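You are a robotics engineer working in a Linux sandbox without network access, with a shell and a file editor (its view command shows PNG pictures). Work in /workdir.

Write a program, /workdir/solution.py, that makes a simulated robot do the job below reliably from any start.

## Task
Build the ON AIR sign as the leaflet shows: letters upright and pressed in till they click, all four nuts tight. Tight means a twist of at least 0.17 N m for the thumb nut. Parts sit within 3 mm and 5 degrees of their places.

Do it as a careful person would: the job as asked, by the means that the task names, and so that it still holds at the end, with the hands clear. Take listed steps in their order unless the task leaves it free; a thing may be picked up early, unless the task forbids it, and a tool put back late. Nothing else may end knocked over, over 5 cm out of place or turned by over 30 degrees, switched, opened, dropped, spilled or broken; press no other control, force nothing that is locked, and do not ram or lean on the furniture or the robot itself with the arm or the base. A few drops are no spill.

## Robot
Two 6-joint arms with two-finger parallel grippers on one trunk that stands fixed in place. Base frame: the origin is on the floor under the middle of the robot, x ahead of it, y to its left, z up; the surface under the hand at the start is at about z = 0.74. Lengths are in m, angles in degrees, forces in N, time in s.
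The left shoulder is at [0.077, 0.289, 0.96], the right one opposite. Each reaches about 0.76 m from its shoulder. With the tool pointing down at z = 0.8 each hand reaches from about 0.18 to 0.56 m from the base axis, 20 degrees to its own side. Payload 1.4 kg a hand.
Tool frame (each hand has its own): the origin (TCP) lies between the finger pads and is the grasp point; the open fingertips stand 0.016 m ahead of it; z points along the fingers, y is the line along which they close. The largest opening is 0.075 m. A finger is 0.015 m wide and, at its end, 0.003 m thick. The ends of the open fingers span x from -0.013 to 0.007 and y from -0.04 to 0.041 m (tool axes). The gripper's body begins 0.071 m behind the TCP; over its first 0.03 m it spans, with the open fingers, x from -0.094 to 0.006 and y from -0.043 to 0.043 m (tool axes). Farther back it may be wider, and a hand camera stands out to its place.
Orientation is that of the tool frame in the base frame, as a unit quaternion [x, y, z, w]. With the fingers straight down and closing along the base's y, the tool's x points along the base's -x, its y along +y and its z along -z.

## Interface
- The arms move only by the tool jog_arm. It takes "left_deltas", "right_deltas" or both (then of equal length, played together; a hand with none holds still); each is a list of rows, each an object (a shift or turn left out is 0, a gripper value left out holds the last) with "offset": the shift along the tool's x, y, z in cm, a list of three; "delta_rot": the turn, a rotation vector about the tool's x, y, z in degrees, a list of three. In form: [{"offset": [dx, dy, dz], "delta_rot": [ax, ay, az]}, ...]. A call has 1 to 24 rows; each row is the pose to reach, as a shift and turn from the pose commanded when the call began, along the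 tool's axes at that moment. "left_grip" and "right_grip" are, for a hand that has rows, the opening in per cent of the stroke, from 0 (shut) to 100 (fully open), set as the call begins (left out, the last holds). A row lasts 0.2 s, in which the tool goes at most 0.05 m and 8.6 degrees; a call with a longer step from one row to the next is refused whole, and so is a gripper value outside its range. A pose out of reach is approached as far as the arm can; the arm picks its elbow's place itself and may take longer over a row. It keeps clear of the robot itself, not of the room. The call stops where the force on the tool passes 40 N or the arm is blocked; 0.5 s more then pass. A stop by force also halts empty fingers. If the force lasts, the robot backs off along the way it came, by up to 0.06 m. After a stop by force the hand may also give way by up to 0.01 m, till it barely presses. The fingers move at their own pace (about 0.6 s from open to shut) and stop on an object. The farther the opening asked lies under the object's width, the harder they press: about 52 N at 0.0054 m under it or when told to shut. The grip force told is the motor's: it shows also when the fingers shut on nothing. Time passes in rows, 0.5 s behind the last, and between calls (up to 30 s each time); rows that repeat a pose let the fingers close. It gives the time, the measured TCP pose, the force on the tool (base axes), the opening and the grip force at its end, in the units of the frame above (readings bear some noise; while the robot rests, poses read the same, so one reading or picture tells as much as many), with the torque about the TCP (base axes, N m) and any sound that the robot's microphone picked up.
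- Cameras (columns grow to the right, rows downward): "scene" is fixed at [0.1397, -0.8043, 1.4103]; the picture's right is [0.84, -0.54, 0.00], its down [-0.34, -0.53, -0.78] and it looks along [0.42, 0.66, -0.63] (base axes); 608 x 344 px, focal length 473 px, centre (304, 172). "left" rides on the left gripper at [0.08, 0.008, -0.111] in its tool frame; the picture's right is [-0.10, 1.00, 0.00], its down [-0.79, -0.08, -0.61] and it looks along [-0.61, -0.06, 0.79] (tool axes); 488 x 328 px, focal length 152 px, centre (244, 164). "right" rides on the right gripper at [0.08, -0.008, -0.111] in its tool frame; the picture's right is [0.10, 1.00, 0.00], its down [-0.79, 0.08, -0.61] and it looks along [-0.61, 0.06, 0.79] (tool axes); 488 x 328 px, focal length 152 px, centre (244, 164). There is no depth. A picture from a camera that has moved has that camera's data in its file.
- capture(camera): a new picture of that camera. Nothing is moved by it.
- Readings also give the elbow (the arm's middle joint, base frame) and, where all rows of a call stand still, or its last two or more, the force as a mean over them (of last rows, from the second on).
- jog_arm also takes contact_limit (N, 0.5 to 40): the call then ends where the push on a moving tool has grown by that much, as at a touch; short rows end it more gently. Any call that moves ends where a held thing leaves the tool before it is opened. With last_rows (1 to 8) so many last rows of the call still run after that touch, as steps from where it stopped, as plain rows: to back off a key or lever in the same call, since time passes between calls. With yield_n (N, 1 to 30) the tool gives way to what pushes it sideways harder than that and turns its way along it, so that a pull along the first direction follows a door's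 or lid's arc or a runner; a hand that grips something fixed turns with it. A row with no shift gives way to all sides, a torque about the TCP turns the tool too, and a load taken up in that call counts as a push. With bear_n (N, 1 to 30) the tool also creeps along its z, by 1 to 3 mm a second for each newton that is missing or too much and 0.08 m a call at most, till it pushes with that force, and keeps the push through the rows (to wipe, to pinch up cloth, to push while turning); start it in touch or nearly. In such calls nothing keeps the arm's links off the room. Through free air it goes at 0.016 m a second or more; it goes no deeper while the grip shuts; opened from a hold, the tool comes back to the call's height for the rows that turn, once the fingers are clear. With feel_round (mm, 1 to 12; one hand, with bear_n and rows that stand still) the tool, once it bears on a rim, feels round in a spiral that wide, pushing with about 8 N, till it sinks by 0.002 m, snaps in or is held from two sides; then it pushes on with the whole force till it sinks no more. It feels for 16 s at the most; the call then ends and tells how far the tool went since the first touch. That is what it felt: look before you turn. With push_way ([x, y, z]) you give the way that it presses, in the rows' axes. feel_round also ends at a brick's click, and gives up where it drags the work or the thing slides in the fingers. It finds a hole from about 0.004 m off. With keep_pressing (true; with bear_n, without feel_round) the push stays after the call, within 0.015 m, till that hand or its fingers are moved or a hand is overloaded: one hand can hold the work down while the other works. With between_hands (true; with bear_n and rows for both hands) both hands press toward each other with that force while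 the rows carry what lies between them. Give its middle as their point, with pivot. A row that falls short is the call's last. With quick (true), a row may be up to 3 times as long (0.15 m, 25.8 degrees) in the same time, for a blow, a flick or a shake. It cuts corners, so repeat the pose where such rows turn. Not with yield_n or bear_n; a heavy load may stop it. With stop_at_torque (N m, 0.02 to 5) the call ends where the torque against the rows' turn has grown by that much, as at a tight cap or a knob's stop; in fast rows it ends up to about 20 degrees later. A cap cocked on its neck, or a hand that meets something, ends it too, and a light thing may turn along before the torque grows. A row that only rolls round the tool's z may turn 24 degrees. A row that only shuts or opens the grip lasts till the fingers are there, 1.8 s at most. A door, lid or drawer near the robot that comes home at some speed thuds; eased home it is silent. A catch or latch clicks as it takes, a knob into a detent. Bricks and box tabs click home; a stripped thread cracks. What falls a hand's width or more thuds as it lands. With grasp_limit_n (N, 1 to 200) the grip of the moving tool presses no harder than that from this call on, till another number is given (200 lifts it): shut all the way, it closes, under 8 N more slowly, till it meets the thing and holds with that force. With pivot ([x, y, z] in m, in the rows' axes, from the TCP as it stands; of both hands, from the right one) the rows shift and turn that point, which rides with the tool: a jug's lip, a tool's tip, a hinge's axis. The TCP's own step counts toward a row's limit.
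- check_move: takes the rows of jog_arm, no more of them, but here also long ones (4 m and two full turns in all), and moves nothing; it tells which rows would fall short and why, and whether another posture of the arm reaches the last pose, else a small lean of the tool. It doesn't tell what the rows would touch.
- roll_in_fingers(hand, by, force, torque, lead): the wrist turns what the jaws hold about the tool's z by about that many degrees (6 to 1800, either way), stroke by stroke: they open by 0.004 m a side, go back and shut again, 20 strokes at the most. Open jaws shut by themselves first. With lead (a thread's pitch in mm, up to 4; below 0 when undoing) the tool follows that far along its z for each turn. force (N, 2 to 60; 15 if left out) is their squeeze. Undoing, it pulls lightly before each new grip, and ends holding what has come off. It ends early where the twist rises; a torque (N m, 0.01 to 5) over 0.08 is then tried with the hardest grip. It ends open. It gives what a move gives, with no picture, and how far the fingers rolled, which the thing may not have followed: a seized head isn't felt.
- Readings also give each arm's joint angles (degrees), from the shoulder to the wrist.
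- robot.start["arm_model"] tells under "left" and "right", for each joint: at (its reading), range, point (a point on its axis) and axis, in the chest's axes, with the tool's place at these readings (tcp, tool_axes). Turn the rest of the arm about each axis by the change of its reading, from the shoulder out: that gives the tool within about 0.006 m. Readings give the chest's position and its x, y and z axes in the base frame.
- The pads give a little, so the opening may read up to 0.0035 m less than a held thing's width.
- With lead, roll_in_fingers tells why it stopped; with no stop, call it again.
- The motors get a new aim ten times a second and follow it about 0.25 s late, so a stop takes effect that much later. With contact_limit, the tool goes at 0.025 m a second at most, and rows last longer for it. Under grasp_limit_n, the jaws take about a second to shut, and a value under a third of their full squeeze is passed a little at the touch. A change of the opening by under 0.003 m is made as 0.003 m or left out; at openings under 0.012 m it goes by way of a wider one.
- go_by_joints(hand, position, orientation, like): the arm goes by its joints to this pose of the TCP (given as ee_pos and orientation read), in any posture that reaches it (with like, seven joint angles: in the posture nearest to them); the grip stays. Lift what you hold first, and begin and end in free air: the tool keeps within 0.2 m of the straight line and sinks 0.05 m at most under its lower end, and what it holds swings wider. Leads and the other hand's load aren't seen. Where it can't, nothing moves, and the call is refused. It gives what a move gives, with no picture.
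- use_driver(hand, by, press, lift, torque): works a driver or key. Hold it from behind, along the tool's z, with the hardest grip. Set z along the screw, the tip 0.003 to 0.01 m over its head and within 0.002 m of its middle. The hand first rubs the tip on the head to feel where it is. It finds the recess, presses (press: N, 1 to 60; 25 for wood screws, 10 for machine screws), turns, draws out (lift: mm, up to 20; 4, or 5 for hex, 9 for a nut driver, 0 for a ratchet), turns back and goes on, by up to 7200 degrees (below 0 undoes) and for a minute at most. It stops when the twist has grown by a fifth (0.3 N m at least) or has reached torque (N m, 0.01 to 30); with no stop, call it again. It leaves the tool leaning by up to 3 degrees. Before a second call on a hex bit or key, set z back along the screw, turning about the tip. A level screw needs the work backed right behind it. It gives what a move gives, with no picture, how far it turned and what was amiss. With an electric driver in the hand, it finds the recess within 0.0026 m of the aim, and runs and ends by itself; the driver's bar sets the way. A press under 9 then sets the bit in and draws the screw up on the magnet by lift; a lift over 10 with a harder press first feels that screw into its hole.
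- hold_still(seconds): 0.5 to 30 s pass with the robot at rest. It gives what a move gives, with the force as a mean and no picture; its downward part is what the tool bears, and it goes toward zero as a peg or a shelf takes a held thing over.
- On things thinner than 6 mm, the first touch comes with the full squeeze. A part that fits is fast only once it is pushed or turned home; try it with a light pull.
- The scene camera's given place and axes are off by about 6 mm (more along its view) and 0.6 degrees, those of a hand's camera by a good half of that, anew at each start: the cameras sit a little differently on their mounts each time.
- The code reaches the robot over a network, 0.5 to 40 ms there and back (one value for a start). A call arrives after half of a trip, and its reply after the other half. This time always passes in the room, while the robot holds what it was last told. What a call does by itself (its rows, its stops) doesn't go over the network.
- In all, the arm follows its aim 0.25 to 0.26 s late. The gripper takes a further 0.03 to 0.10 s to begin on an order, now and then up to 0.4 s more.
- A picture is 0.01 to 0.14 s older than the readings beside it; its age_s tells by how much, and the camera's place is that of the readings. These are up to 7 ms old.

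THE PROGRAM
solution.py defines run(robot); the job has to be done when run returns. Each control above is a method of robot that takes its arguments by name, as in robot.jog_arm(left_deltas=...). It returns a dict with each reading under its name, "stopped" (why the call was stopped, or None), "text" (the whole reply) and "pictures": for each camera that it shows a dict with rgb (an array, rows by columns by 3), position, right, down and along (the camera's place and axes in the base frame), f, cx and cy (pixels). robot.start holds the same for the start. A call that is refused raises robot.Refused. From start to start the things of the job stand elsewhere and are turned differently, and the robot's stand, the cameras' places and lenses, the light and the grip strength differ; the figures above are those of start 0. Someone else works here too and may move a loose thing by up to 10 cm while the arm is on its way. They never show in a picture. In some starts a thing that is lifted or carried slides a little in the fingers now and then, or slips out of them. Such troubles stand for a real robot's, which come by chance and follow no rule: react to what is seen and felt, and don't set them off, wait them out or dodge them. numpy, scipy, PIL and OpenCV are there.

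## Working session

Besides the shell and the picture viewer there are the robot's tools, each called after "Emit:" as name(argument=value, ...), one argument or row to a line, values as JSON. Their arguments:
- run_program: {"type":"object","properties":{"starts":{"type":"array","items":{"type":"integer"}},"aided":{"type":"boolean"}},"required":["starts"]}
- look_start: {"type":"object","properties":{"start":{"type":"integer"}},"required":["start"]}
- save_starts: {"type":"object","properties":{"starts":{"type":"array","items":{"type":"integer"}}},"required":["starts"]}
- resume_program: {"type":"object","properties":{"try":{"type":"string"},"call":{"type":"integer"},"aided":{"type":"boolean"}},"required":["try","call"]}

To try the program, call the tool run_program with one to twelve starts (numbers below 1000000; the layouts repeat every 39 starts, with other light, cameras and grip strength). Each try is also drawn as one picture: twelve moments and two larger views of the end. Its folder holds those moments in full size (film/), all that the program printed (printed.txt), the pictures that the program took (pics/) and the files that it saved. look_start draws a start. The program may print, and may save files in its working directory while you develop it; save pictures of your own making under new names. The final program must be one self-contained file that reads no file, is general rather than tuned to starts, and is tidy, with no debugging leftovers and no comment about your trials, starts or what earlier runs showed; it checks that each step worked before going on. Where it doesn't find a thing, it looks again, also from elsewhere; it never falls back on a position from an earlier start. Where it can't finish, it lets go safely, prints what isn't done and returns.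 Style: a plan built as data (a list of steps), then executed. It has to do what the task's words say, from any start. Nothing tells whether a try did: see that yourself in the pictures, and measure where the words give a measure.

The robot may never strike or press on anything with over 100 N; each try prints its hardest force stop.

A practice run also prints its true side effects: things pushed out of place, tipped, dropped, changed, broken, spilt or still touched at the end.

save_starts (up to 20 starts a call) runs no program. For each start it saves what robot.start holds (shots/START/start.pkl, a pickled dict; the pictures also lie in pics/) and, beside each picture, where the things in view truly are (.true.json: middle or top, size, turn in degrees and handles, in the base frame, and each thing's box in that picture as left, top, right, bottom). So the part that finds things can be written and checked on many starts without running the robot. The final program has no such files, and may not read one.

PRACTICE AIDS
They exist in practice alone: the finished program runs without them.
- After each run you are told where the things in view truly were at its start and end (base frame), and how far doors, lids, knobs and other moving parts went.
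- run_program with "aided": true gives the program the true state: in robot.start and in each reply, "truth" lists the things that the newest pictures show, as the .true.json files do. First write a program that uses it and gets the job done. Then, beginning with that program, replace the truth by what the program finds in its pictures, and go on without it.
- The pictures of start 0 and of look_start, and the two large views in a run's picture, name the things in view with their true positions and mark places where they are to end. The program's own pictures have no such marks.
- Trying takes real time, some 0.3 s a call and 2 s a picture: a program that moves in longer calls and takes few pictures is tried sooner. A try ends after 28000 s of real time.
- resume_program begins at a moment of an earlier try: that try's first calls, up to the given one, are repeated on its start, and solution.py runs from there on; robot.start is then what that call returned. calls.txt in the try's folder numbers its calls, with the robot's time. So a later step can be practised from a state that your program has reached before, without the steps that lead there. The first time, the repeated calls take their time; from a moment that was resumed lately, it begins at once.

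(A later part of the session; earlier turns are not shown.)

```bash
cd /workdir && cat src/a_geometry.py src/c_arm.py
```

```text
"""Builds the ON AIR sign: five letter tiles, four sleeves, the clear cover, four thumb nuts.

The hand cameras first calibrate both arms on the sign case and find the parts. Each part is then
picked, measured in the fingers, set on its place by sight and feel, and checked.
Poses are 4 x 4 matrices in the base frame; lengths are in metres and angles in degrees.
"""
import functools
import itertools
from dataclasses import dataclass

import cv2
import numpy as np
from scipy import ndimage, special
from scipy.spatial.transform import Rotation

# ---------------------------------------------------------------------------------------------
# Poses
# ---------------------------------------------------------------------------------------------

X, Y, Z = 0, 1, 2


def turn(axis, degrees):
    """The pose (or poses) turned about one of the axes."""
    angle = np.radians(degrees)
    pose = np.zeros(np.shape(angle) + (4, 4))
    i, j = (axis + 1) % 3, (axis + 2) % 3
    pose[..., axis, axis] = pose[..., 3, 3] = 1.0
    pose[..., i, i] = pose[..., j, j] = np.cos(angle)
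    pose[..., j, i], pose[..., i, j] = np.sin(angle), -np.sin(angle)
    return pose


def shift(x=0.0, y=0.0, z=0.0):
    pose = np.eye(4)
    pose[:3, 3] = x, y, z
    return pose


def frame(rotation, position):
    pose = shift(*position)
    pose[:3, :3] = rotation
    return pose


def small_motion(step):
    """The pose for three shifts followed by a rotation vector in degrees."""
    return frame(Rotation.from_rotvec(step[3:], degrees=True).as_matrix(), step[:3])


def as_step(pose):
    """The inverse of small_motion, for one pose or several."""
    rotation = Rotation.from_matrix(pose[..., :3, :3]).as_rotvec(degrees=True)
    return np.concatenate([pose[..., :3, 3], rotation], axis=-1)


def inverse(pose):
    return np.linalg.inv(pose)


def carry(pose, points):
    """Points given in the frame of a pose (or of several), in the outer frame."""
    return np.asarray(points) @ np.swapaxes(pose[..., :3, :3], -1, -2) + (
        pose[..., None, :3, 3] if pose.ndim > 2 else pose[:3, 3])


def place_of(pose):
    return pose[..., :3, 3]


def yaw_of(pose):
    return np.degrees(np.arctan2(pose[1, 0], pose[0, 0]))


def lean_of(pose):
    """How far the z axis of a pose leans from the vertical."""
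    return np.degrees(np.arccos(np.clip(pose[2, 2], -1, 1)))


def wrapped(degrees, period=360.0):
    return (degrees + period / 2) % period - period / 2


def norm(vectors):
    return np.linalg.norm(vectors, axis=-1)


def flat_gap(a, b):
    """The distance between two poses, seen from above."""
    return norm(a[:2, 3] - b[:2, 3])


def between(a, b, count):
    """Poses in even steps from a (left out) to b."""
    step = as_step(inverse(a) @ b)
    return np.array([a @ small_motion(step * (i + 1) / count) for i in range(count)])


def box_corners(low, high):
    return np.array(list(itertools.product(*zip(low, high))), float)


def circle(radius, z, count=24):
    angle = np.linspace(0, 2 * np.pi, count, endpoint=False)
    return np.c_[radius * np.cos(angle), radius * np.sin(angle), np.full(count, z)]


def along(line, spacing):
    """Points about `spacing` apart on a polyline, and the line's direction at each."""
    points, directions = [], []
    for a, b in zip(line[:-1], line[1:]):
        count = max(1, round(norm(b - a) / spacing))
        points.append(a + np.outer((np.arange(count) + 0.5) / count, b - a))
        directions.append(np.tile((b - a) / norm(b - a), (count, 1)))
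    return np.vstack(points), np.vstack(directions)


# ---------------------------------------------------------------------------------------------
# The kit. Each part's origin is under its middle; x runs along the words, y up the letters.
# ---------------------------------------------------------------------------------------------

TABLE = 0.74
CASE_TOP = 0.022
CASE = box_corners((-0.180, -0.054, 0.0043), (0.180, 0.054, CASE_TOP))
POCKET_FLOOR = 0.018
POCKETS = {"O": -0.116, "N": -0.064, "A": 0.012, "I": 0.064, "R": 0.116}
PADS = np.array([(x, y, 0.0181) for x in (-0.00836, 0.00836) for y in (-0.0132, 0.0132)])
PAD_WIDTH = 0.008
STUDS = [(x, y) for x in (-0.162, 0.162) for y in (0.036, -0.036)]
STUD_TOP = 0.057
STUD_RADIUS = 0.003

TILE_HEIGHT = 0.014
TILE = box_corners((-0.021, -0.026, 0), (0.021, 0.026, TILE_HEIGHT))
TUBE_HEIGHT = 0.0162
TUBE_WIDTH = 0.0052
STROKES_MM = {
    "O": [[(12 * np.cos(a), 18 * np.sin(a)) for a in np.linspace(0, 2 * np.pi, 25)]],
    "N": [[(-11, -18), (-11, 18), (11, -18), (11, 18)]],
    "A": [[(-13, -18), (0, 18), (13, -18)], [(-8.5, -6), (8.5, -6)]],
    "I": [[(0, -18), (0, 18)], [(-8, 18), (8, 18)], [(-8, -18), (8, -18)]],
    "R": [[(-11, -18), (-11, 18), (2, 18), (8, 15.5), (11, 9), (8, 2), (2, -1), (-11, -1)],
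          [(-1, -1), (11, -18)]],
}
STROKES = {letter: [np.c_[np.array(line) / 1000, np.full(len(line), TUBE_HEIGHT)] for line in lines]
           for letter, lines in STROKES_MM.items()}
SAME_UPSIDE_DOWN = "ONI"
LETTER_COLOURS = {"O": (0.95, 0.37, 0.37), "N": (1.05, 0.65, 0.35), "A": (1.12, 1.03, 0.42),
                  "I": (0.43, 0.87, 0.52), "R": (0.40, 0.68, 1.09)}
BRASS = (1.0, 0.65, 0.15)


@dataclass(frozen=True)
class Ring:
    """A round part with a bore; below `waist` it narrows to a collar."""
    radius: float
    height: float
    bore: float
    waist: float = 0.0


RINGS = {"sleeve": Ring(0.009, 0.020, 0.0035), "nut": Ring(0.0123, 0.015, 0.003, 0.004)}

COVER_THICKNESS = 0.005
COVER = box_corners((-0.180, -0.054, -COVER_THICKNESS / 2), (0.180, 0.054, COVER_THICKNESS / 2))
COVER_IN_STAND = shift(z=0.062) @ turn(X, 90)
COVER_SEAT = CASE_TOP + RINGS["sleeve"].height
NUT_SEAT = COVER_SEAT + COVER_THICKNESS
STAND = box_corners((-0.102, -0.028, 0), (0.102, 0.028, 0.024))

# ---------------------------------------------------------------------------------------------
# The arms as built. Joints: base, shoulder, elbow, wrist pitch, wrist yaw, wrist roll.
# ---------------------------------------------------------------------------------------------

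SIDES = {"left": 1.0, "right": -1.0}
UPPER_ARM, FOREARM, WRIST, HAND = (0, 0, 0.264), (0.245, 0, 0.06), (0, 0, -0.074), (-0.044, 0, -0.1663)
JOINT_LOW = np.array([-100.0, -88, 19, -88, 2, -118])
JOINT_HIGH = np.array([100.0, 118, 175, 88, 178, 118])
DOWN = turn(Y, 180)
FINGERTIP = 0.016
STROKE = 0.075


def foot_of(side):
    return np.array([0.06, 0.3 * side, 0.96])


def forward(side, joints):
    """The tool pose, and the places of shoulder, elbow, wrist pitch and wrist yaw."""
    q = np.moveaxis(np.asarray(joints, float), -1, 0)
    shoulder = shift(*foot_of(side)) @ turn(Z, -side * q[0]) @ shift(0.02)
    elbow = shoulder @ turn(Y, q[1]) @ shift(*UPPER_ARM)
    pitch = elbow @ turn(Y, q[2] - 90) @ shift(*FOREARM)
    yaw = pitch @ turn(Y, q[3] - 90) @ shift(*WRIST)
    tool = yaw @ turn(X, side * (q[4] - 90)) @ turn(Z, side * q[5]) @ shift(*HAND) @ DOWN
    return tool, np.stack([place_of(link) for link in (shoulder, elbow, pitch, yaw)], axis=-2)


def backward(side, tool):
    """The joint angles for a tool pose (or several); NaN where it is out of reach."""
    wrist = tool @ DOWN @ inverse(shift(*HAND))
    x, y, z = np.moveaxis(place_of(wrist) - foot_of(side), -1, 0)
    heading = np.degrees(np.arctan2(y, x))
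    local = turn(Z, -heading) @ wrist
    yaw = np.arcsin(np.clip(-local[..., 1, 2], -1, 1))
    pitch = np.arctan2(local[..., 0, 2], local[..., 2, 2])
    roll = np.arctan2(local[..., 1, 0], local[..., 1, 1])
    out, up = np.hypot(x, y) - 0.02 - WRIST[2] * np.sin(pitch), z - WRIST[2] * np.cos(pitch)
    upper, fore = norm(UPPER_ARM), norm(FOREARM)
    cosine = (out ** 2 + up ** 2 - upper ** 2 - fore ** 2) / (2 * upper * fore)
    bend = np.arccos(np.where(np.abs(cosine) < 1, cosine, np.nan))
    shoulder = np.degrees(np.arctan2(out, up) - np.arctan2(fore * np.sin(bend), upper + fore * cosine))
    elbow = np.degrees(bend + np.arctan2(FOREARM[2], FOREARM[0]))
    return np.stack([-side * heading, shoulder, elbow, np.degrees(pitch) - shoulder - elbow + 180,
                     90 + side * np.degrees(yaw), side * np.degrees(roll)], axis=-1)


def joint_room(joints):
    """Degrees left to the nearest joint limit; negative where a pose cannot be reached."""
    room = np.minimum(joints - JOINT_LOW, JOINT_HIGH - joints).min(axis=-1)
    return np.nan_to_num(room, nan=-99.0)


def gravity_load(side, joints):
    """The torque of the arm's own weight on each joint, roughly."""
    tool, links = forward(side, joints)
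    shoulder, elbow, pitch, yaw = np.moveaxis(links, -2, 0)
    middles = [(shoulder + elbow) / 2, (elbow + pitch) / 2, (pitch + yaw) / 2, yaw + 0.06 * tool[..., :3, 2]]
    weights = [11.8, 9.8, 3.9, 8.8]
    heading = turn(Z, -side * np.asarray(joints)[..., 0])
    outward, across = heading[..., :3, 0], heading[..., :3, 1]
    load = np.zeros(np.shape(joints))
    for joint, pivot in enumerate((shoulder, elbow, pitch)):
        lever = sum(w * (middle - pivot) for w, middle in zip(weights[joint:], middles[joint:]))
        load[..., joint + 1] = (lever * outward).sum(-1)
    yaw_axis = np.cross(across, (pitch - yaw) / norm(WRIST))
    load[..., 4] = side * (np.cross(middles[3] - yaw, (0, 0, -weights[3])) * yaw_axis).sum(-1)
    return load


def camera_mount(side):
    """Where the hand camera is meant to sit in the tool frame."""
    right, down, ahead = (-0.0973 * side, 0.9953, 0), (-0.787, -0.0768 * side, -0.6122), (-0.6094, -0.0598 * side, 0.7906)
    return frame(Rotation.from_matrix(np.array([right, down, ahead]).T).as_matrix(), (0.0803, 0.0079 * side, -0.1106))


# A finger's outline in the tool frame, with y counted outward from its gripping face.
FINGER_FRONT = np.array([(5.9, 3.5, 10), (6.2, 4.7, 2), (5.2, 7.4, -9), (6.5, 8.9, -17), (6.0, 14.5, -29),
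                         (6.0, 20.8, -44)]) / 1000
FINGER_BACK = np.array([(-6.3, 0.2, 14), (-11.7, 0.2, 8), (-18.4, 0.2, 0), (-29.4, 1.0, -12),
                        (-39.8, 1.7, -23.5)]) / 1000
FINGER = np.array([(-8, 0, 17), (5, 0, 17), (-8, 3, 17), (5, 3, 17), (6, 22, -43), (6, 26, -71), (6, 0, -71),
                   (-94, 0, -71), (-94, 26, -71)]) / 1000
GRIPPER_BODY = box_corners((-0.094, -0.043, -0.101), (0.007, 0.043, -0.060))


def on_finger(points, sign, opening):
    """Points of a finger's outline in the tool frame, for the finger on one side."""
    return (points + (0, opening / 2, 0)) * (1, sign, 1)


# ---------------------------------------------------------------------------------------------
# An arm: its true pose, and moves that allow for the friction in its joints
# ---------------------------------------------------------------------------------------------

# How an arm differs from its readings: the joints' offsets, their give per N m of the arm's own weight,
# the slack in the base joint, and the misplacement of the arm's foot and of the tool.
OFFSET, GIVE, SLACK, FOOT, TOOL = slice(0, 6), slice(6, 12), 12, slice(13, 19), slice(19, 25)
FAULT_MEAN = np.r_[np.zeros(6), 0, 0.08, 0.05, 0.8, 0.8, 0, 0.1, 0.01, 0, -0.004, 0, -1.0, 0, np.zeros(6)]
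FAULT_SIGMA = np.r_[1, 1, 1, 2.5, 1.5, 2.5, 1e-3, 0.06, 0.06, 0.6, 0.8, 1e-3, 0.06,
                    0.008, 0.008, 0.008, 0.7, 1.0, 0.1, 4e-4, 4e-4, 4e-4, 0.2, 0.2, 0.2]
LAG = np.array([0.11, 0.7, 0.45, 0.38, 0.18, 0.22])
STIFFNESS = np.radians([80.0, 80, 80, 10, 10, 10])
FREE_FORCE = 3.5
ROW_SHIFT, ROW_TURN, ROWS = 0.044, 7.5, 24
SMALL_PART = circle(0.015, 0.01, 4)


class Setback(Exception):
    """Something went wrong that a fresh try may mend."""


class Arm:
    def __init__(self, robot, name):
        self.robot, self.name, self.side = robot, name, SIDES[name]
        self.fault = FAULT_MEAN.copy()
        self.mount = camera_mount(self.side)
        self.lead = np.zeros(6)
        self.slack = 0.0
        self.load = None
        self.note(robot.start)

    def note(self, reply):
        """Takes in the readings of a reply."""
        reading = frame(Rotation.from_quat(reply[self.name + "_orientation"]).as_matrix(), reply[self.name + "_ee_pos"])
        self.joints = backward(self.side, reading)
        self.opening = reply[self.name + "_gripper_width"]
        self.force = np.array(reply.get(self.name + "_mean force", reply[self.name + "_wrist_force"]))
        self.reply = reply
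        return reply

    def true_pose(self, joints, fault=None, slack=None):
        """Where the tool is when the joints read so."""
        fault = self.fault if fault is None else fault
        bent = joints + fault[OFFSET] + fault[GIVE] * gravity_load(self.side, joints)
        bent[..., 0] -= fault[SLACK] * (self.slack if slack is None else slack)
        foot = shift(*foot_of(self.side))
        return foot @ small_motion(fault[FOOT]) @ inverse(foot) @ forward(self.side, bent)[0] @ small_motion(fault[TOOL])

    @property
    def tool(self):
        return self.true_pose(self.joints)

    def joints_for(self, tool, slack=0.0):
        """The readings at which the tool truly has a pose (or each of several)."""
        foot = shift(*foot_of(self.side))
        ideal = foot @ inverse(foot @ small_motion(self.fault[FOOT])) @ tool @ inverse(small_motion(self.fault[TOOL]))
        bent = backward(self.side, ideal)
        joints = bent - self.fault[OFFSET]
        for _ in range(2):
            joints = bent - self.fault[OFFSET] - self.fault[GIVE] * gravity_load(self.side, joints)
        joints[..., 0] += self.fault[SLACK] * slack
        return joints

    def jacobian(self):
        """The tool's shift and turn (base axes, radians) per radian of each joint."""
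        poses = forward(self.side, self.joints + np.vstack([np.zeros(6), 0.01 * np.eye(6)]))[0]
        turns = Rotation.from_matrix(poses[1:, :3, :3] @ poses[0, :3, :3].T).as_rotvec()
        return np.c_[place_of(poses[1:]) - place_of(poses[0]), turns].T / np.radians(0.01)

    def send(self, aims, opening=None, pace=1.0, rest=1, **options):
        """Moves the joints' aims through these values; tells whether they were all reached."""
        aim, rows = self.joints + self.lead, []
        for target in aims:
            start = rows[-1] if rows else aim
            probe = forward(self.side, np.linspace(start, target, 9))[0]
            steps = as_step(inverse(probe[:-1]) @ probe[1:])
            count = 8 * max(norm(steps[:, :3]).max() / ROW_SHIFT, norm(steps[:, 3:]).max() / ROW_TURN) / pace
            rows += list(np.linspace(start, target, int(count) + 2)[1:])
        rows += [rows[-1]] * rest
        if opening is not None:
            options[self.name + "_grip"] = float(np.clip(100 * opening / STROKE, 0, 100))
        for first in range(0, len(rows), ROWS):
            batch = np.array(rows[first:first + ROWS])
            steps = as_step(inverse(forward(self.side, aim)[0]) @ forward(self.side, batch)[0])
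            options[self.name + "_deltas"] = [{"offset": list(100 * s[:3]), "delta_rot": list(s[3:])} for s in steps]
            reply = self.note(self.robot.jog_arm(**options))
            if reply["stopped"] or "out of reach" in reply["text"]:
                self.lead = np.zeros(6)
                return False
            aim = batch[-1]
        self.lead = aim - self.joints
        return True

    def follow(self, path, **options):
        """Moves the joints through these readings, each aim leading by what its joint will lag."""
        last, lead, aims = self.joints, self.lead, []
        for joints in path:
            moves = np.abs(joints - last) > 0.012
            lead = np.where(moves, np.sign(joints - last) * LAG, lead)
            self.slack = np.clip(self.slack + (joints[0] - last[0]) / 0.1, -1, 1) if moves[0] else self.slack
            aims += [last + lead] * bool(not aims and moves.any()) + [np.where(moves, joints, last) + lead]
            last = np.where(moves, joints, last)
        done = self.send(aims, **options)
        if done and norm(self.force) < FREE_FORCE:
            self.lead = lead.clip(-LAG, LAG)
        return done

    def line(self, goal, start=None, spacing=0.012):
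        """The readings along the straight way to a tool pose."""
        start = self.tool if start is None else start
        step = as_step(inverse(start) @ goal)
        return self.joints_for(between(start, goal, 1 + int(max(norm(step[:3]) / spacing, norm(step[3:]) / 6))), self.slack)

    def glide(self, goal, **options):
        path = self.line(goal)
        if joint_room(path).min() < 0:
            raise Setback("a place is out of reach")
        return self.follow(path, **options)

    def settle(self, goal, across, down, tries=6, points=SMALL_PART):
        """Corrects the aims until these points on the tool lie where the goal has them; tells whether they do."""
        for attempt in range(tries + 1):
            errors = carry(self.tool, points) - carry(goal, points)
            if norm(errors[:, :2]).max() < across and np.abs(errors[:, 2]).max() < down:
                return True
            wanted = self.joints_for(goal, self.slack)
            if attempt == tries or joint_room(wanted) < 0:
                return False
            self.send([wanted + self.lead])

    def grip(self, opening, force=200):
        """Opens or shuts the fingers where they are."""
        self.send([self.joints + self.lead], opening, rest=0, grasp_limit_n=force)

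    def bear(self, force, **options):
        """Lets the tool creep straight down until it pushes with a force."""
        options[self.name + "_deltas"] = [{}]
        self.note(self.robot.jog_arm(bear_n=force, push_way=(-self.tool[2, :3]).tolist(), **options))
        self.lead = self.give_under(-self.force, place_of(self.tool))

    def give_under(self, force, point):
        """How far beyond the joints their aims must lie for the tool to push so at a point."""
        wrench = np.r_[force, np.cross(point - place_of(self.tool), force)]
        return self.jacobian().T @ wrench / STIFFNESS

    def picture(self):
        return self.aim_view(View(self.robot.capture(camera=self.name)["pictures"][self.name], self.tool @ self.mount,
                                  self.tool, self.opening, self.joints, self.slack))

    def aim_view(self, view):
        """Gives a view of this arm the pose that the calibration now tells."""
        view.tool = self.true_pose(view.joints, slack=view.slack)
        view.camera = view.tool @ self.mount
        return view

    def learn_mount(self, views):
        """Finds the camera's true place on the hand from the fingers in its pictures."""
        covariance = spread(0.003, 0.3)
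        for view in views + views[:1]:
            fit = fit_fingers(self.aim_view(view), covariance + spread(3e-4, 0.01))
            if fit.agreed.min() >= 8:
                self.mount = inverse(fit.pose) @ view.camera
                covariance = inverse(inverse(covariance) + fit.information)


class Calibration:
    """A Kalman filter over both arms' faults and the case's x, y and yaw, fed with views of the case."""
    JITTER = spread(3e-4, 0.07)

    def __init__(self, arms):
        self.arms = arms
        self.state = np.r_[np.tile(FAULT_MEAN, len(arms)), np.zeros(3)]
        self.covariance = np.diag(np.r_[np.tile(FAULT_SIGMA, len(arms)), 1, 1, 100] ** 2)
        self.probes = np.r_[np.tile(FAULT_SIGMA, len(arms)), 1e-3, 1e-3, 0.1] * 0.01

    @staticmethod
    def case_at(state):
        return shift(*state[-3:-1], TABLE) @ turn(Z, state[-1])

    @property
    def case(self):
        return self.case_at(self.state)

    def fault_of(self, arm, state):
        return state[:-3].reshape(len(self.arms), -1)[self.arms.index(arm)]

    def loosen_case(self, distance, degrees, pose=None):
        """Allows for the case having been moved, to about a pose if one is given."""
        self.covariance[-3:, -3:] += np.diag([distance, distance, degrees]) ** 2
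        if pose is not None:
            self.state[-3:] = *place_of(pose)[:2], yaw_of(pose)

    def predict(self, arm, view, state):
        """The case in the tool's frame, its slopes by the state, and its scatter from the arm's jitter."""
        def seen(at):
            return inverse(arm.true_pose(view.joints, self.fault_of(arm, at), view.slack)) @ self.case_at(at)

        case = seen(state)
        slopes = as_step(inverse(case) @ np.array([seen(state + probe) for probe in np.diag(self.probes)])).T / self.probes
        lever = as_step(inverse(case) @ np.array([small_motion(step) for step in 1e-4 * np.eye(6)]) @ case).T / 1e-4
        return case, slopes, lever @ self.JITTER @ lever.T

    def doubt(self, arm, view):
        """The covariance of the case's pose in a view."""
        _, slopes, jitter = self.predict(arm, view, self.state)
        return slopes @ self.covariance @ slopes.T + jitter

    def update(self, arm, view, fit):
        """Learns from the case as fitted in a view, and brings the view's pose up to date."""
        measured, state = inverse(view.tool) @ fit.pose, self.state
        for _ in range(3):
            case, slopes, jitter = self.predict(arm, view, state)
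            scatter = slopes @ self.covariance @ slopes.T + jitter + 2 * inverse(fit.information + 1e-3 * np.eye(6))
            gain = self.covariance @ slopes.T @ inverse(scatter)
            state = self.state + gain @ (as_step(inverse(case) @ measured) + slopes @ (state - self.state))
        self.state, self.covariance = state, self.covariance - gain @ scatter @ gain.T
        for each in self.arms:
            each.fault = self.fault_of(each, state)
        return arm.aim_view(view).tool @ measured
```

```bash
cd /workdir && cat src/b_vision.py
```

```text
# ---------------------------------------------------------------------------------------------
# Pictures, and fitting the outline of a known thing to them
# ---------------------------------------------------------------------------------------------

class View:
    """A hand camera's picture, white-balanced on the table, and the pose it was taken from."""

    def __init__(self, picture, camera, tool, opening, joints=None, slack=0.0):
        self.camera, self.tool, self.opening, self.joints, self.slack = camera, tool, opening, joints, slack
        self.focus = picture["f"]
        self.centre = np.array([picture["cx"], picture["cy"]]) - 0.5
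        raw = np.asarray(picture["rgb"], np.float32)
        self.height, self.width = raw.shape[:2]
        self.gripper = np.zeros(raw.shape[:2], np.uint8)
        for shape in [on_finger(FINGER, sign, opening) for sign in (-1, 1)] + [GRIPPER_BODY]:
            self.blot(self.gripper, carry(tool, shape))
        self.rgb = raw / self.table_colour(raw)
        self.grey = self.rgb.mean(axis=2)

    def table_colour(self, raw):
        grid = np.mgrid[0.2:0.72:0.01, -0.6:0.6:0.01, TABLE:TABLE + 0.001].reshape(3, -1).T
        pixels = self.project(grid)
        pixels = pixels[self.sees(pixels, self.gripper)]
        colours = self.sample(raw, pixels) if len(pixels) > 30 else raw[::4, ::4].reshape(-1, 3)
        low, high = np.percentile(colours.min(axis=1), (60, 90))
        bright = (colours.min(axis=1) >= low) & (colours.min(axis=1) <= high)
        return np.maximum(np.median(colours[bright], axis=0), 40).astype(np.float32)

    def project(self, points):
        local = (np.asarray(points) - place_of(self.camera)) @ self.camera[:3, :3]
        depth = local[..., 2:]
        pixels = np.clip(local[..., :2] / np.maximum(depth, 1e-4) * self.focus, -1e4, 1e4) + self.centre
        return np.where(depth > 0.01, pixels, -1e4)

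    def on_plane(self, pixel, z):
        ray = self.camera[:3, :3] @ np.append((pixel - self.centre) / self.focus, 1)
        return place_of(self.camera) + ray * (z - self.camera[2, 3]) / ray[2]

    def sees(self, pixels, hidden, border=2):
        column, row = np.moveaxis(np.rint(pixels).astype(int), -1, 0)
        inside = (column >= border) & (column < self.width - border) & (row >= border) & (row < self.height - border)
        return inside & (hidden[row.clip(0, self.height - 1), column.clip(0, self.width - 1)] == 0)

    def sharpness(self, point):
        """Pixels per millimetre on a level surface at a point, in the worse direction."""
        pixels = self.project(point + np.array([(0, 0, 0), (1e-3, 0, 0), (0, 1e-3, 0)]))
        return np.linalg.svd(pixels[1:] - pixels[0], compute_uv=False)[1]

    def blot(self, mask, corners, border=2):
        """Marks a convex thing in a mask."""
        pixels = self.project(corners)
        if pixels.min() > -5e3:
            hull = cv2.convexHull(np.rint(pixels).astype(np.int32))
            cv2.fillConvexPoly(mask, hull, 1)
            cv2.polylines(mask, [hull], True, 1, 2 * border + 1)

    def hiding(self, shapes):
        """The mask of what the gripper and these convex things hide."""
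        mask = self.gripper.copy()
        for corners in shapes:
            self.blot(mask, corners)
        return mask

    @staticmethod
    def sample(image, pixels):
        flat = pixels.reshape(-1, 2).astype(np.float32)
        rows = np.resize(flat, (len(flat) // 1024 + 1, 1024, 2))
        values = cv2.remap(image, rows, None, cv2.INTER_CUBIC, borderMode=cv2.BORDER_REPLICATE)
        return values.reshape((-1,) + image.shape[2:])[:len(flat)].reshape(pixels.shape[:-1] + image.shape[2:])

    def colour(self, rgb):
        """How strongly each pixel shows a colour; greys give zero."""
        direction = np.array(rgb, np.float32) - np.mean(rgb, dtype=np.float32)
        return self.rgb @ (direction / (direction @ direction))

    def tint(self):
        """The pale blue-green cast that the cover gives to what lies behind it."""
        red, green, blue = np.moveaxis(self.rgb, -1, 0)
        return (green - red) / (green + red + 0.2) * 10 * (np.abs(blue - green) < 0.1)


@dataclass
class Marks:
    """Points on lines of a thing, in its own frame. A line of no width is an edge that is bright on
    the right of its direction; one with a width is a bright stripe."""
    points: np.ndarray
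    directions: np.ndarray
    image: np.ndarray
    hidden: np.ndarray
    width: float = 0.0
    contrast: float = 0.15
    noise: float = 0.5


def outline(view, pose, corners, image, hidden, spacing, **options):
    """Marks round the silhouette of a convex thing that is brighter than what lies behind it."""
    order = cv2.convexHull(view.project(carry(pose, corners)).astype(np.float32), returnPoints=False).ravel()
    return Marks(*along(corners[np.append(order, order[0])], spacing), image, hidden, **options)


def letter_marks(view, letter, hidden, offset=(0, 0, 0)):
    """Marks along a letter's tubes, clear of where they meet."""
    lines = [along(line, 0.003) for line in STROKES[letter]]
    points, directions = (np.vstack(part) for part in zip(*lines))
    offsets = points[None] - points[:, None]
    across = norm(np.cross(offsets, directions[:, None]))
    alone = ~((norm(offsets) < 1.4 * TUBE_WIDTH) & (across > 0.5 * TUBE_WIDTH)).any(axis=1)
    return Marks(points[alone] + offset, directions[alone], view.colour(LETTER_COLOURS[letter]), hidden,
                 width=TUBE_WIDTH)


def measure(view, pose, marks, reach):
    """Looks across each mark for its line. Returns the marks' points that are in view, their normals
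    in the picture, where along the normal the line lies, and whether one was there."""
    points = carry(pose, marks.points)
    directions = marks.directions @ pose[:3, :3].T
    pixels = view.project(points)
    tangents = view.project(points + 1e-3 * directions) - pixels
    tangents /= norm(tangents)[:, None] + 1e-9
    normals = tangents[:, ::-1] * (-1, 1)
    sideways = np.cross(directions, pose[:3, 2]) * marks.width / 2
    half = np.abs(((view.project(points + sideways) - pixels) * normals).sum(axis=1))
    keep = np.ones(len(points), bool)
    for sign in (-1, 0, 1):
        keep &= view.sees(pixels + sign * normals * (half + 1)[:, None], marks.hidden)
    pixels, tangents, normals, half = pixels[keep], tangents[keep], normals[keep], half[keep]
    steps = np.arange(-2 * reach - 1, 2 * reach + 2) / 2

    def slope(offset):
        distances = (steps + offset[:, None])[..., None, None] * normals[:, None, None]
        strip = pixels[:, None, None] + distances + np.array([-0.7, 0, 0.7])[:, None] * tangents[:, None, None]
        return sum(weight * view.sample(marks.image, strip + gap * normals[:, None, None]).mean(axis=2)
                   for gap, weight in ((-1.3, -0.5), (-0.6, -0.5), (0.6, 0.5), (1.3, 0.5)))

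    if not keep.any():
        return marks.points[keep], normals, np.zeros(0), np.zeros(0, bool)
    half = np.maximum(half, 0.9) if marks.width else half
    response = (slope(-half) - slope(half)) / 2 if marks.width else slope(half)
    best = (response * np.exp(-0.5 * (steps / (1.2 * reach)) ** 2))[:, 1:-1].argmax(axis=1) + 1
    rows = np.arange(len(best))
    for _ in range(2):
        best = (best + np.argmax([response[rows, best + k] for k in (-1, 0, 1)], axis=0) - 1).clip(1, len(steps) - 2)
    before, peak, after = (response[rows, best + k] for k in (-1, 0, 1))
    offset = steps[best] + 0.25 * (after - before) / np.maximum(2 * peak - before - after, 1e-6)
    found = (peak > marks.contrast) & (peak >= before) & (peak >= after)
    return marks.points[keep], normals, (pixels * normals).sum(axis=1) + np.where(found, offset, 0), found


@dataclass
class Fit:
    """A fitted pose, what the picture tells of it (in its own axes), and per group of marks how many
    were in view and how many of those agree."""
    pose: np.ndarray
    information: np.ndarray
    seen: np.ndarray
    agreed: np.ndarray

    def share(self, groups=slice(None)):
        return self.agreed[groups].sum() / max(self.seen[groups].sum(), 1)


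def spread(shift_sigma, turn_sigma):
    """The covariance of a pose from standard deviations along and about its axes."""
    return np.diag(np.r_[np.broadcast_to(shift_sigma, 3), np.broadcast_to(turn_sigma, 3)] ** 2.0)


def fit_pose(view, marks_at, start, covariance, reaches=(4, 2, 1.5)):
    """Moves a thing from its expected pose until its marks lie on the lines in the picture."""
    pose, prior = start, inverse(covariance)
    probes = np.array([1e-5] * 3 + [1e-2] * 3)
    for reach in reaches:
        groups = marks_at(pose, reach)
        measured = [measure(view, pose, marks, reach) for marks in groups]
        points, normals, targets, found = (np.concatenate(part) for part in zip(*measured))
        group = np.repeat(np.arange(len(groups)), [len(part[0]) for part in measured])
        noise = np.array([marks.noise for marks in groups])[group]

        def errors(at):
            return targets - (view.project(carry(at, points)) * normals).sum(axis=1)

        for scale in (reach, reach / 2, reach / 4, reach / 4):
            error = errors(pose)
            slopes = np.array([error - errors(pose @ small_motion(step)) for step in np.diag(probes)]).T / probes
            weights = found / noise ** 2 / (1 + (error / max(scale, 0.4)) ** 2) ** 2
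            information = slopes.T @ (slopes * weights[:, None])
            pull = slopes.T @ (weights * error) - prior @ as_step(inverse(start) @ pose)
            pose = pose @ small_motion(np.linalg.solve(information + prior, pull))
    agreed = found & (np.abs(errors(pose)) < 0.8)
    return Fit(pose, information, np.bincount(group, minlength=len(groups)),
               np.bincount(group[agreed], minlength=len(groups)))


def fit_fingers(view, covariance):
    """Where the fingers truly are, as seen by their own camera."""
    nothing = np.zeros_like(view.gripper)
    marks = []
    for sign in (-1, 1):
        for line, way in ((FINGER_FRONT, -sign), (FINGER_BACK, sign)):
            marks.append(Marks(*along(on_finger(line, sign, view.opening)[::way], 0.003), view.grey, nothing))
    return fit_pose(view, lambda pose, reach: marks, view.tool, covariance, (8, 4, 2, 1.5))


def fit_tile(view, letter, start, covariance, reaches=(4, 2, 1.5), body=True):
    """The first group of marks is the letter, the second the dark body against the table."""
    tubes, darkness = letter_marks(view, letter, view.gripper), -view.grey

    def marks_at(pose, reach):
        hidden = view.hiding([carry(pose, np.vstack(STROKES[letter]))])
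        return [tubes] + [outline(view, pose, TILE, darkness, hidden, 0.004, contrast=0.2)] * body

    return fit_pose(view, marks_at, start, covariance, reaches)


@dataclass
class Painting:
    """A ring's fitted pose, the colours of its bore, top and wall as shares of the background's, that
    background's colour, and the share of the contrast that these four leave unexplained."""
    pose: np.ndarray
    bore: np.ndarray
    top: np.ndarray
    wall: np.ndarray
    ground: np.ndarray
    unexplained: float


def fit_ring(view, kind, start, sigma, hidden, margin=0.005):
    """Shifts a ring until four flat colours best explain the pixels within `margin` of it. `sigma` is
    how far it may be off along its own axes. Returns None where it is hidden."""
    ring, offset = RINGS[kind], np.zeros(3)
    outer = view.project(carry(start, np.vstack([circle(ring.radius + 0.009, z, 8) for z in (0, ring.height)])))
    low, high = np.floor(outer.min(axis=0)).astype(int), np.ceil(outer.max(axis=0)).astype(int) + 1
    if (high - low).max() > 200 or not view.sees(view.project(carry(start, (0, 0, ring.height))), hidden):
        return None
    pixels = np.stack(np.meshgrid(*(np.arange(a, b) for a, b in zip(low, high))), axis=-1)
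    camera, visible = inverse(start) @ view.camera, view.sees(pixels, hidden)
    rays = np.dstack([(pixels - view.centre) / view.focus, np.ones(pixels.shape[:2])]) @ camera[:3, :3].T

    def within(radius, distance):
        return special.ndtr((radius - distance) / (0.8 * np.hypot(*np.gradient(distance)) + 1e-9))

    def shares(at):
        eye = place_of(camera) - at
        top, foot = (eye[:2] + rays[..., :2] * (z - eye[2]) / rays[..., 2:] for z in (ring.height, ring.waist))
        down = foot - top
        nearest = norm(top + down * np.clip(-(top * down).sum(-1) / ((down ** 2).sum(-1) + 1e-12), 0, 1)[..., None])
        bore, face, body = within(ring.bore, norm(top)), within(ring.radius, norm(top)), within(ring.radius, nearest)
        near = within(ring.radius + margin, nearest if margin > 0 else norm(top)) > 0.3
        return np.stack([bore, face - bore, (body - face).clip(0), 1 - body], axis=-1), near

    for _ in range(6):
        parts, near = shares(offset)
        use = near & visible
        if use.sum() < max(0.4 * near.sum(), 12):
            return None
        parts, rgb = parts[use], view.rgb[pixels[use][:, 1], pixels[use][:, 0]]
        mean = rgb.mean(axis=0)
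        colours = mean + np.linalg.solve(parts.T @ parts + 0.05 * np.eye(4), parts.T @ (rgb - mean))
        error = (rgb - parts @ colours).ravel()
        slopes = np.array([((shares(offset + step)[0][use] - parts) @ colours).ravel() for step in 1e-4 * np.eye(3)]) / 1e-4
        weighted = slopes / (error ** 2 + 2 * error.var() + 1e-4) / 3
        prior = 1 / np.broadcast_to(sigma, 3) ** 2
        offset = offset + np.linalg.solve(weighted @ slopes.T + np.diag(prior), weighted @ error - prior * offset)
    bore, top, wall = colours[:3] / np.maximum(colours[3], 0.05)
    return Painting(start @ shift(*offset), bore, top, wall, colours[3], error.var() / (rgb - mean).var())


def is_ring(kind, painting):
    """Whether a painting shows a ring of this kind against the table."""
    if painting is None or painting.ground.min() < 0.5 or np.ptp(painting.ground) > 0.13 * painting.ground.max():
        return False
    bore, top, wall = painting.bore, painting.top, painting.wall
    if kind == "nut":
        return painting.unexplained < 0.45 and 26 < hue_of(top) < 85 and np.ptp(top) > 0.22
    return painting.unexplained < 0.4 and bore.mean() < 0.75 * top.mean() and top.mean() > 0.45 and (
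        np.ptp(top) < 0.3 * top.max() and (wall.mean() > 0.4 or top.mean() > 1))


def fit_case(view, start, covariance, letters, others, reaches):
    """The first group of marks is the case's outline. One for each pocket follows: its gold pads, or
    its tile if it is among `letters`. `others` are the corners of things that may hide them."""
    darkness, gold, hidden = -view.grey, view.rgb[..., 0].copy(), view.hiding(others)
    crossing = np.repeat(np.eye(3)[:2], len(PADS), axis=0)
    tubes = {letter: letter_marks(view, letter, hidden, (POCKETS[letter], 0, POCKET_FLOOR)) for letter in letters}

    def marks_at(pose, reach):
        tiles = [carry(pose @ shift(POCKETS[letter], 0, POCKET_FLOOR), TILE) for letter in letters]
        behind = view.hiding(others + tiles)
        marks = [outline(view, pose, CASE, darkness, behind, 0.008, contrast=0.2, noise=0.7)]
        for letter, x in POCKETS.items() if reach <= 4 else ():
            pads = Marks(np.tile(PADS + (x, 0, 0), (2, 1)), crossing, gold, behind, PAD_WIDTH, noise=0.15)
            marks.append(tubes.get(letter, pads))
        return marks

    return fit_pose(view, marks_at, start, covariance, reaches)


class Plan:
    """A view redrawn from above on a level plane; rows run along x and columns along y."""

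    def __init__(self, view, z, cell, low=(0.12, -0.72), high=(0.88, 0.72)):
        self.view, self.z, self.cell, self.low = view, z, cell, np.array(low)
        x, y = np.meshgrid(*(np.arange(a, b, cell, np.float32) for a, b in zip(low, high)), indexing="ij")
        self.pixels = view.project(np.stack([x, y, np.full_like(x, z)], axis=-1)).astype(np.float32)
        self.seen = view.sees(self.pixels, view.gripper)

    def draw(self, image):
        return cv2.remap(image, self.pixels, None, cv2.INTER_LINEAR, borderMode=cv2.BORDER_REPLICATE)

    def pose(self, index, yaw=0.0):
        """The pose on the table under a cell."""
        return shift(*(self.low + self.cell * np.array(index)), TABLE) @ turn(Z, yaw)


def stencil(reach, cell, yaw=0.0):
    """The cells of a square round a thing's middle, as x and y in the thing's turned frame."""
    steps = np.arange(-round(reach / cell), round(reach / cell) + 1) * cell
    x, y = np.meshgrid(steps, steps, indexing="ij")
    c, s = np.cos(np.radians(yaw)), np.sin(np.radians(yaw))
    return c * x + s * y, c * y - s * x


def mean_under(image, mask):
    """The mean of an image under a mask, for every place of the mask."""
    return cv2.filter2D(image, -1, (mask / mask.sum()).astype(np.float32), borderType=cv2.BORDER_CONSTANT)


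def find_case(view, doubt, letters=""):
    """Searches a picture for the case, a dark oblong with bright table round it. `doubt` is how far
    the camera's pose may be off, as a share of its worst."""
    plan = Plan(view, TABLE + CASE_TOP / 2, 0.006)
    dark = (np.clip((0.55 - plan.draw(view.grey)) / 0.15, -1, 1) * plan.seen).astype(np.float32)
    guesses = []
    for yaw, scale in itertools.product(range(0, 180, 5), (1 - 0.12 * doubt, 1, 1 + 0.12 * doubt)):
        x, y = stencil(0.24, plan.cell, yaw)
        outside = np.maximum(np.abs(x) - CASE[-1, 0] * scale, np.abs(y) - CASE[-1, 1] * scale)
        score = mean_under(dark, outside < 0) - mean_under(dark, (outside > 0.006) & (outside < 0.03))
        index = np.unravel_index(score.argmax(), score.shape)
        guesses.append((score.max(), plan.pose(index, yaw)))
    pose = max(guesses, key=lambda guess: guess[0])[1]
    covariance = spread((0.02, 0.02, 0.001 + 0.03 * doubt), (0.3 + 4 * doubt, 0.3 + 4 * doubt, 5))
    fits = [fit_case(view, pose @ turn(Z, flip), covariance, letters, [], (12, 8, 5, 3, 2, 1.5)) for flip in (0, 180)]
    worse, better = sorted(fits, key=lambda fit: fit.agreed[1:].sum())
    return better if better.agreed[1:].sum() >= max(14, worse.agreed[1:].sum() + 6) and better.share() > 0.6 else None


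def hue_of(rgb):
    red, green, blue = np.moveaxis(np.asarray(rgb), -1, 0)
    return np.degrees(np.arctan2(np.sqrt(3) * (green - blue), 2 * red - green - blue))


def peaks(score, least, spacing, most):
    """The cells of the highest local maxima."""
    top = (score > least) & (score >= cv2.dilate(score, np.ones((2 * spacing + 1,) * 2, np.uint8)))
    return np.argwhere(top)[np.argsort(-score[top])[:most]]


@functools.lru_cache(None)
def letter_stencil(letter, cell, yaw):
    x, y = stencil(0.024, cell, yaw)
    strokes = np.vstack([along(line, 0.001)[0] for line in STROKES[letter]])
    gap = np.hypot(x[..., None] - strokes[:, 0], y[..., None] - strokes[:, 1]).min(axis=-1)
    return np.exp(-0.5 * (gap / (0.55 * TUBE_WIDTH)) ** 2).astype(np.float32)


def find_tiles(view, letters, hidden):
    """The tiles of these letters that lie on the table clear of `hidden`, as (letter, pose) pairs."""
    plan, found = Plan(view, TABLE + TUBE_HEIGHT, 0.002), []
    rgb, disc = plan.draw(view.rgb), np.hypot(*stencil(0.024, plan.cell)) < 0.024
    hue, vivid = hue_of(rgb), view.sees(plan.pixels, hidden) & (np.ptp(rgb, axis=2) > 0.16)
    dark = mean_under((rgb.min(axis=2) < 0.42).astype(np.float32), disc)
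    for letter in letters:
        own = vivid & (np.abs(wrapped(hue - hue_of(LETTER_COLOURS[letter]))) < (40 if letter in "IR" else 16))
        share = cv2.GaussianBlur(mean_under(own.astype(np.float32), disc), (0, 0), 2)
        around = mean_under(own.astype(np.float32), np.abs(np.hypot(*stencil(0.05, plan.cell)) - 0.042) < 0.007)
        colour = np.pad(plan.draw(view.colour(LETTER_COLOURS[letter])), 20)
        for row, column in peaks((share - 2 * around) * (dark > 0.25), 0.08, 12, 4):
            matches = np.array([cv2.matchTemplate(colour[row + 3:row + 38, column + 3:column + 38],
                                                  letter_stencil(letter, plan.cell, yaw), cv2.TM_CCOEFF_NORMED)
                                for yaw in range(0, 360, 10)])
            turns, down, across = np.unravel_index(matches.argmax(), matches.shape)
            if matches.max() > 0.62:
                guess = plan.pose((row + down - 5, column + across - 5), 10 * turns)
                fit = fit_tile(view, letter, guess, spread((0.004, 0.004, 0.001), (0.3, 0.3, 8)), (2.5, 2, 1.5))
                if fit.agreed[0] >= 0.55 * len(letter_marks(view, letter, None).points) and fit.agreed[1] >= 8:
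                    found.append((letter, fit.pose))
                    break
    return found


def find_rings(view, kind, hidden):
    """The rings of a kind that stand on the table clear of `hidden`, as (kind, pose) pairs."""
    ring, found = RINGS[kind], []
    plan = Plan(view, TABLE + ring.height, 0.0015)
    radius = np.hypot(*stencil(0.024, plan.cell))
    bright = mean_under((plan.draw(view.rgb).min(axis=2) > 0.55) + np.float32(0.5) * ~plan.seen, radius > 0.016)
    if kind == "nut":
        brass = plan.draw(view.colour(BRASS)).clip(0, 0.5)
        score = mean_under(brass, (radius > ring.bore) & (radius < ring.radius)) - mean_under(brass, radius > 0.018)
    else:
        light, radius = plan.draw(view.grey), np.hypot(*stencil(0.009, plan.cell))
        sectors = [(radius > 0.005) & (radius < 0.009) & (stencil(0.009, plan.cell, yaw)[0] > 0.005) for yaw in range(0, 360, 60)]
        score = np.min([mean_under(light, sector) for sector in sectors], axis=0) - mean_under(light, radius < 0.002)
    for index in peaks(score * view.sees(plan.pixels, hidden), 0.1 if kind == "nut" else 0.03, 8, 40):
        if view.sharpness(place_of(plan.pose(index))) > 0.22 and bright[tuple(index)] > 0.5:
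            painting = fit_ring(view, kind, plan.pose(index), (0.003, 0.003, 1e-5), hidden)
            if is_ring(kind, painting) and all(flat_gap(painting.pose, other) > ring.radius for _, other in found):
                found.append((kind, painting.pose))
    return found


def fit_cover(view, start, covariance, others, reaches):
    """Fits the cover by its outline against the table."""
    shade, hidden = -view.rgb[..., 0], view.hiding(others)
    return fit_pose(view, lambda pose, reach: [outline(view, pose, COVER, shade, hidden, 0.008, contrast=0.07)],
                    start, covariance, reaches)


def find_stand(views):
    """The pose of the stand, from where the views agree on an upright sheet of the cover's tint."""
    layers = []
    for height in (0.025, 0.05, 0.075, 0.1, 0.135):
        plans = [Plan(view, TABLE + height, 0.005) for view in views]
        votes = sum(np.clip(plan.draw(plan.view.tint()) / 0.4, 0, 1) * plan.seen for plan in plans)
        layers.append((votes / (sum(plan.seen for plan in plans) + 0.5)).astype(np.float32))
    sheet, guesses = np.mean(layers[:-1], axis=0) + np.min(layers[:-1], axis=0) - layers[-1], []
    for yaw in range(0, 180, 3):
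        x, y = np.abs(stencil(0.22, plans[0].cell, yaw))
        score = mean_under(sheet, (y < 0.004) & (x < 0.18)) - 0.4 * mean_under(sheet, (y < 0.004) & (np.abs(x - 0.2) < 0.02))
        guesses.append((score.max(), plans[0].pose(np.unravel_index(score.argmax(), score.shape), yaw)))
    score, pose = max(guesses, key=lambda guess: guess[0])
    return pose if score > 0.35 else None
```

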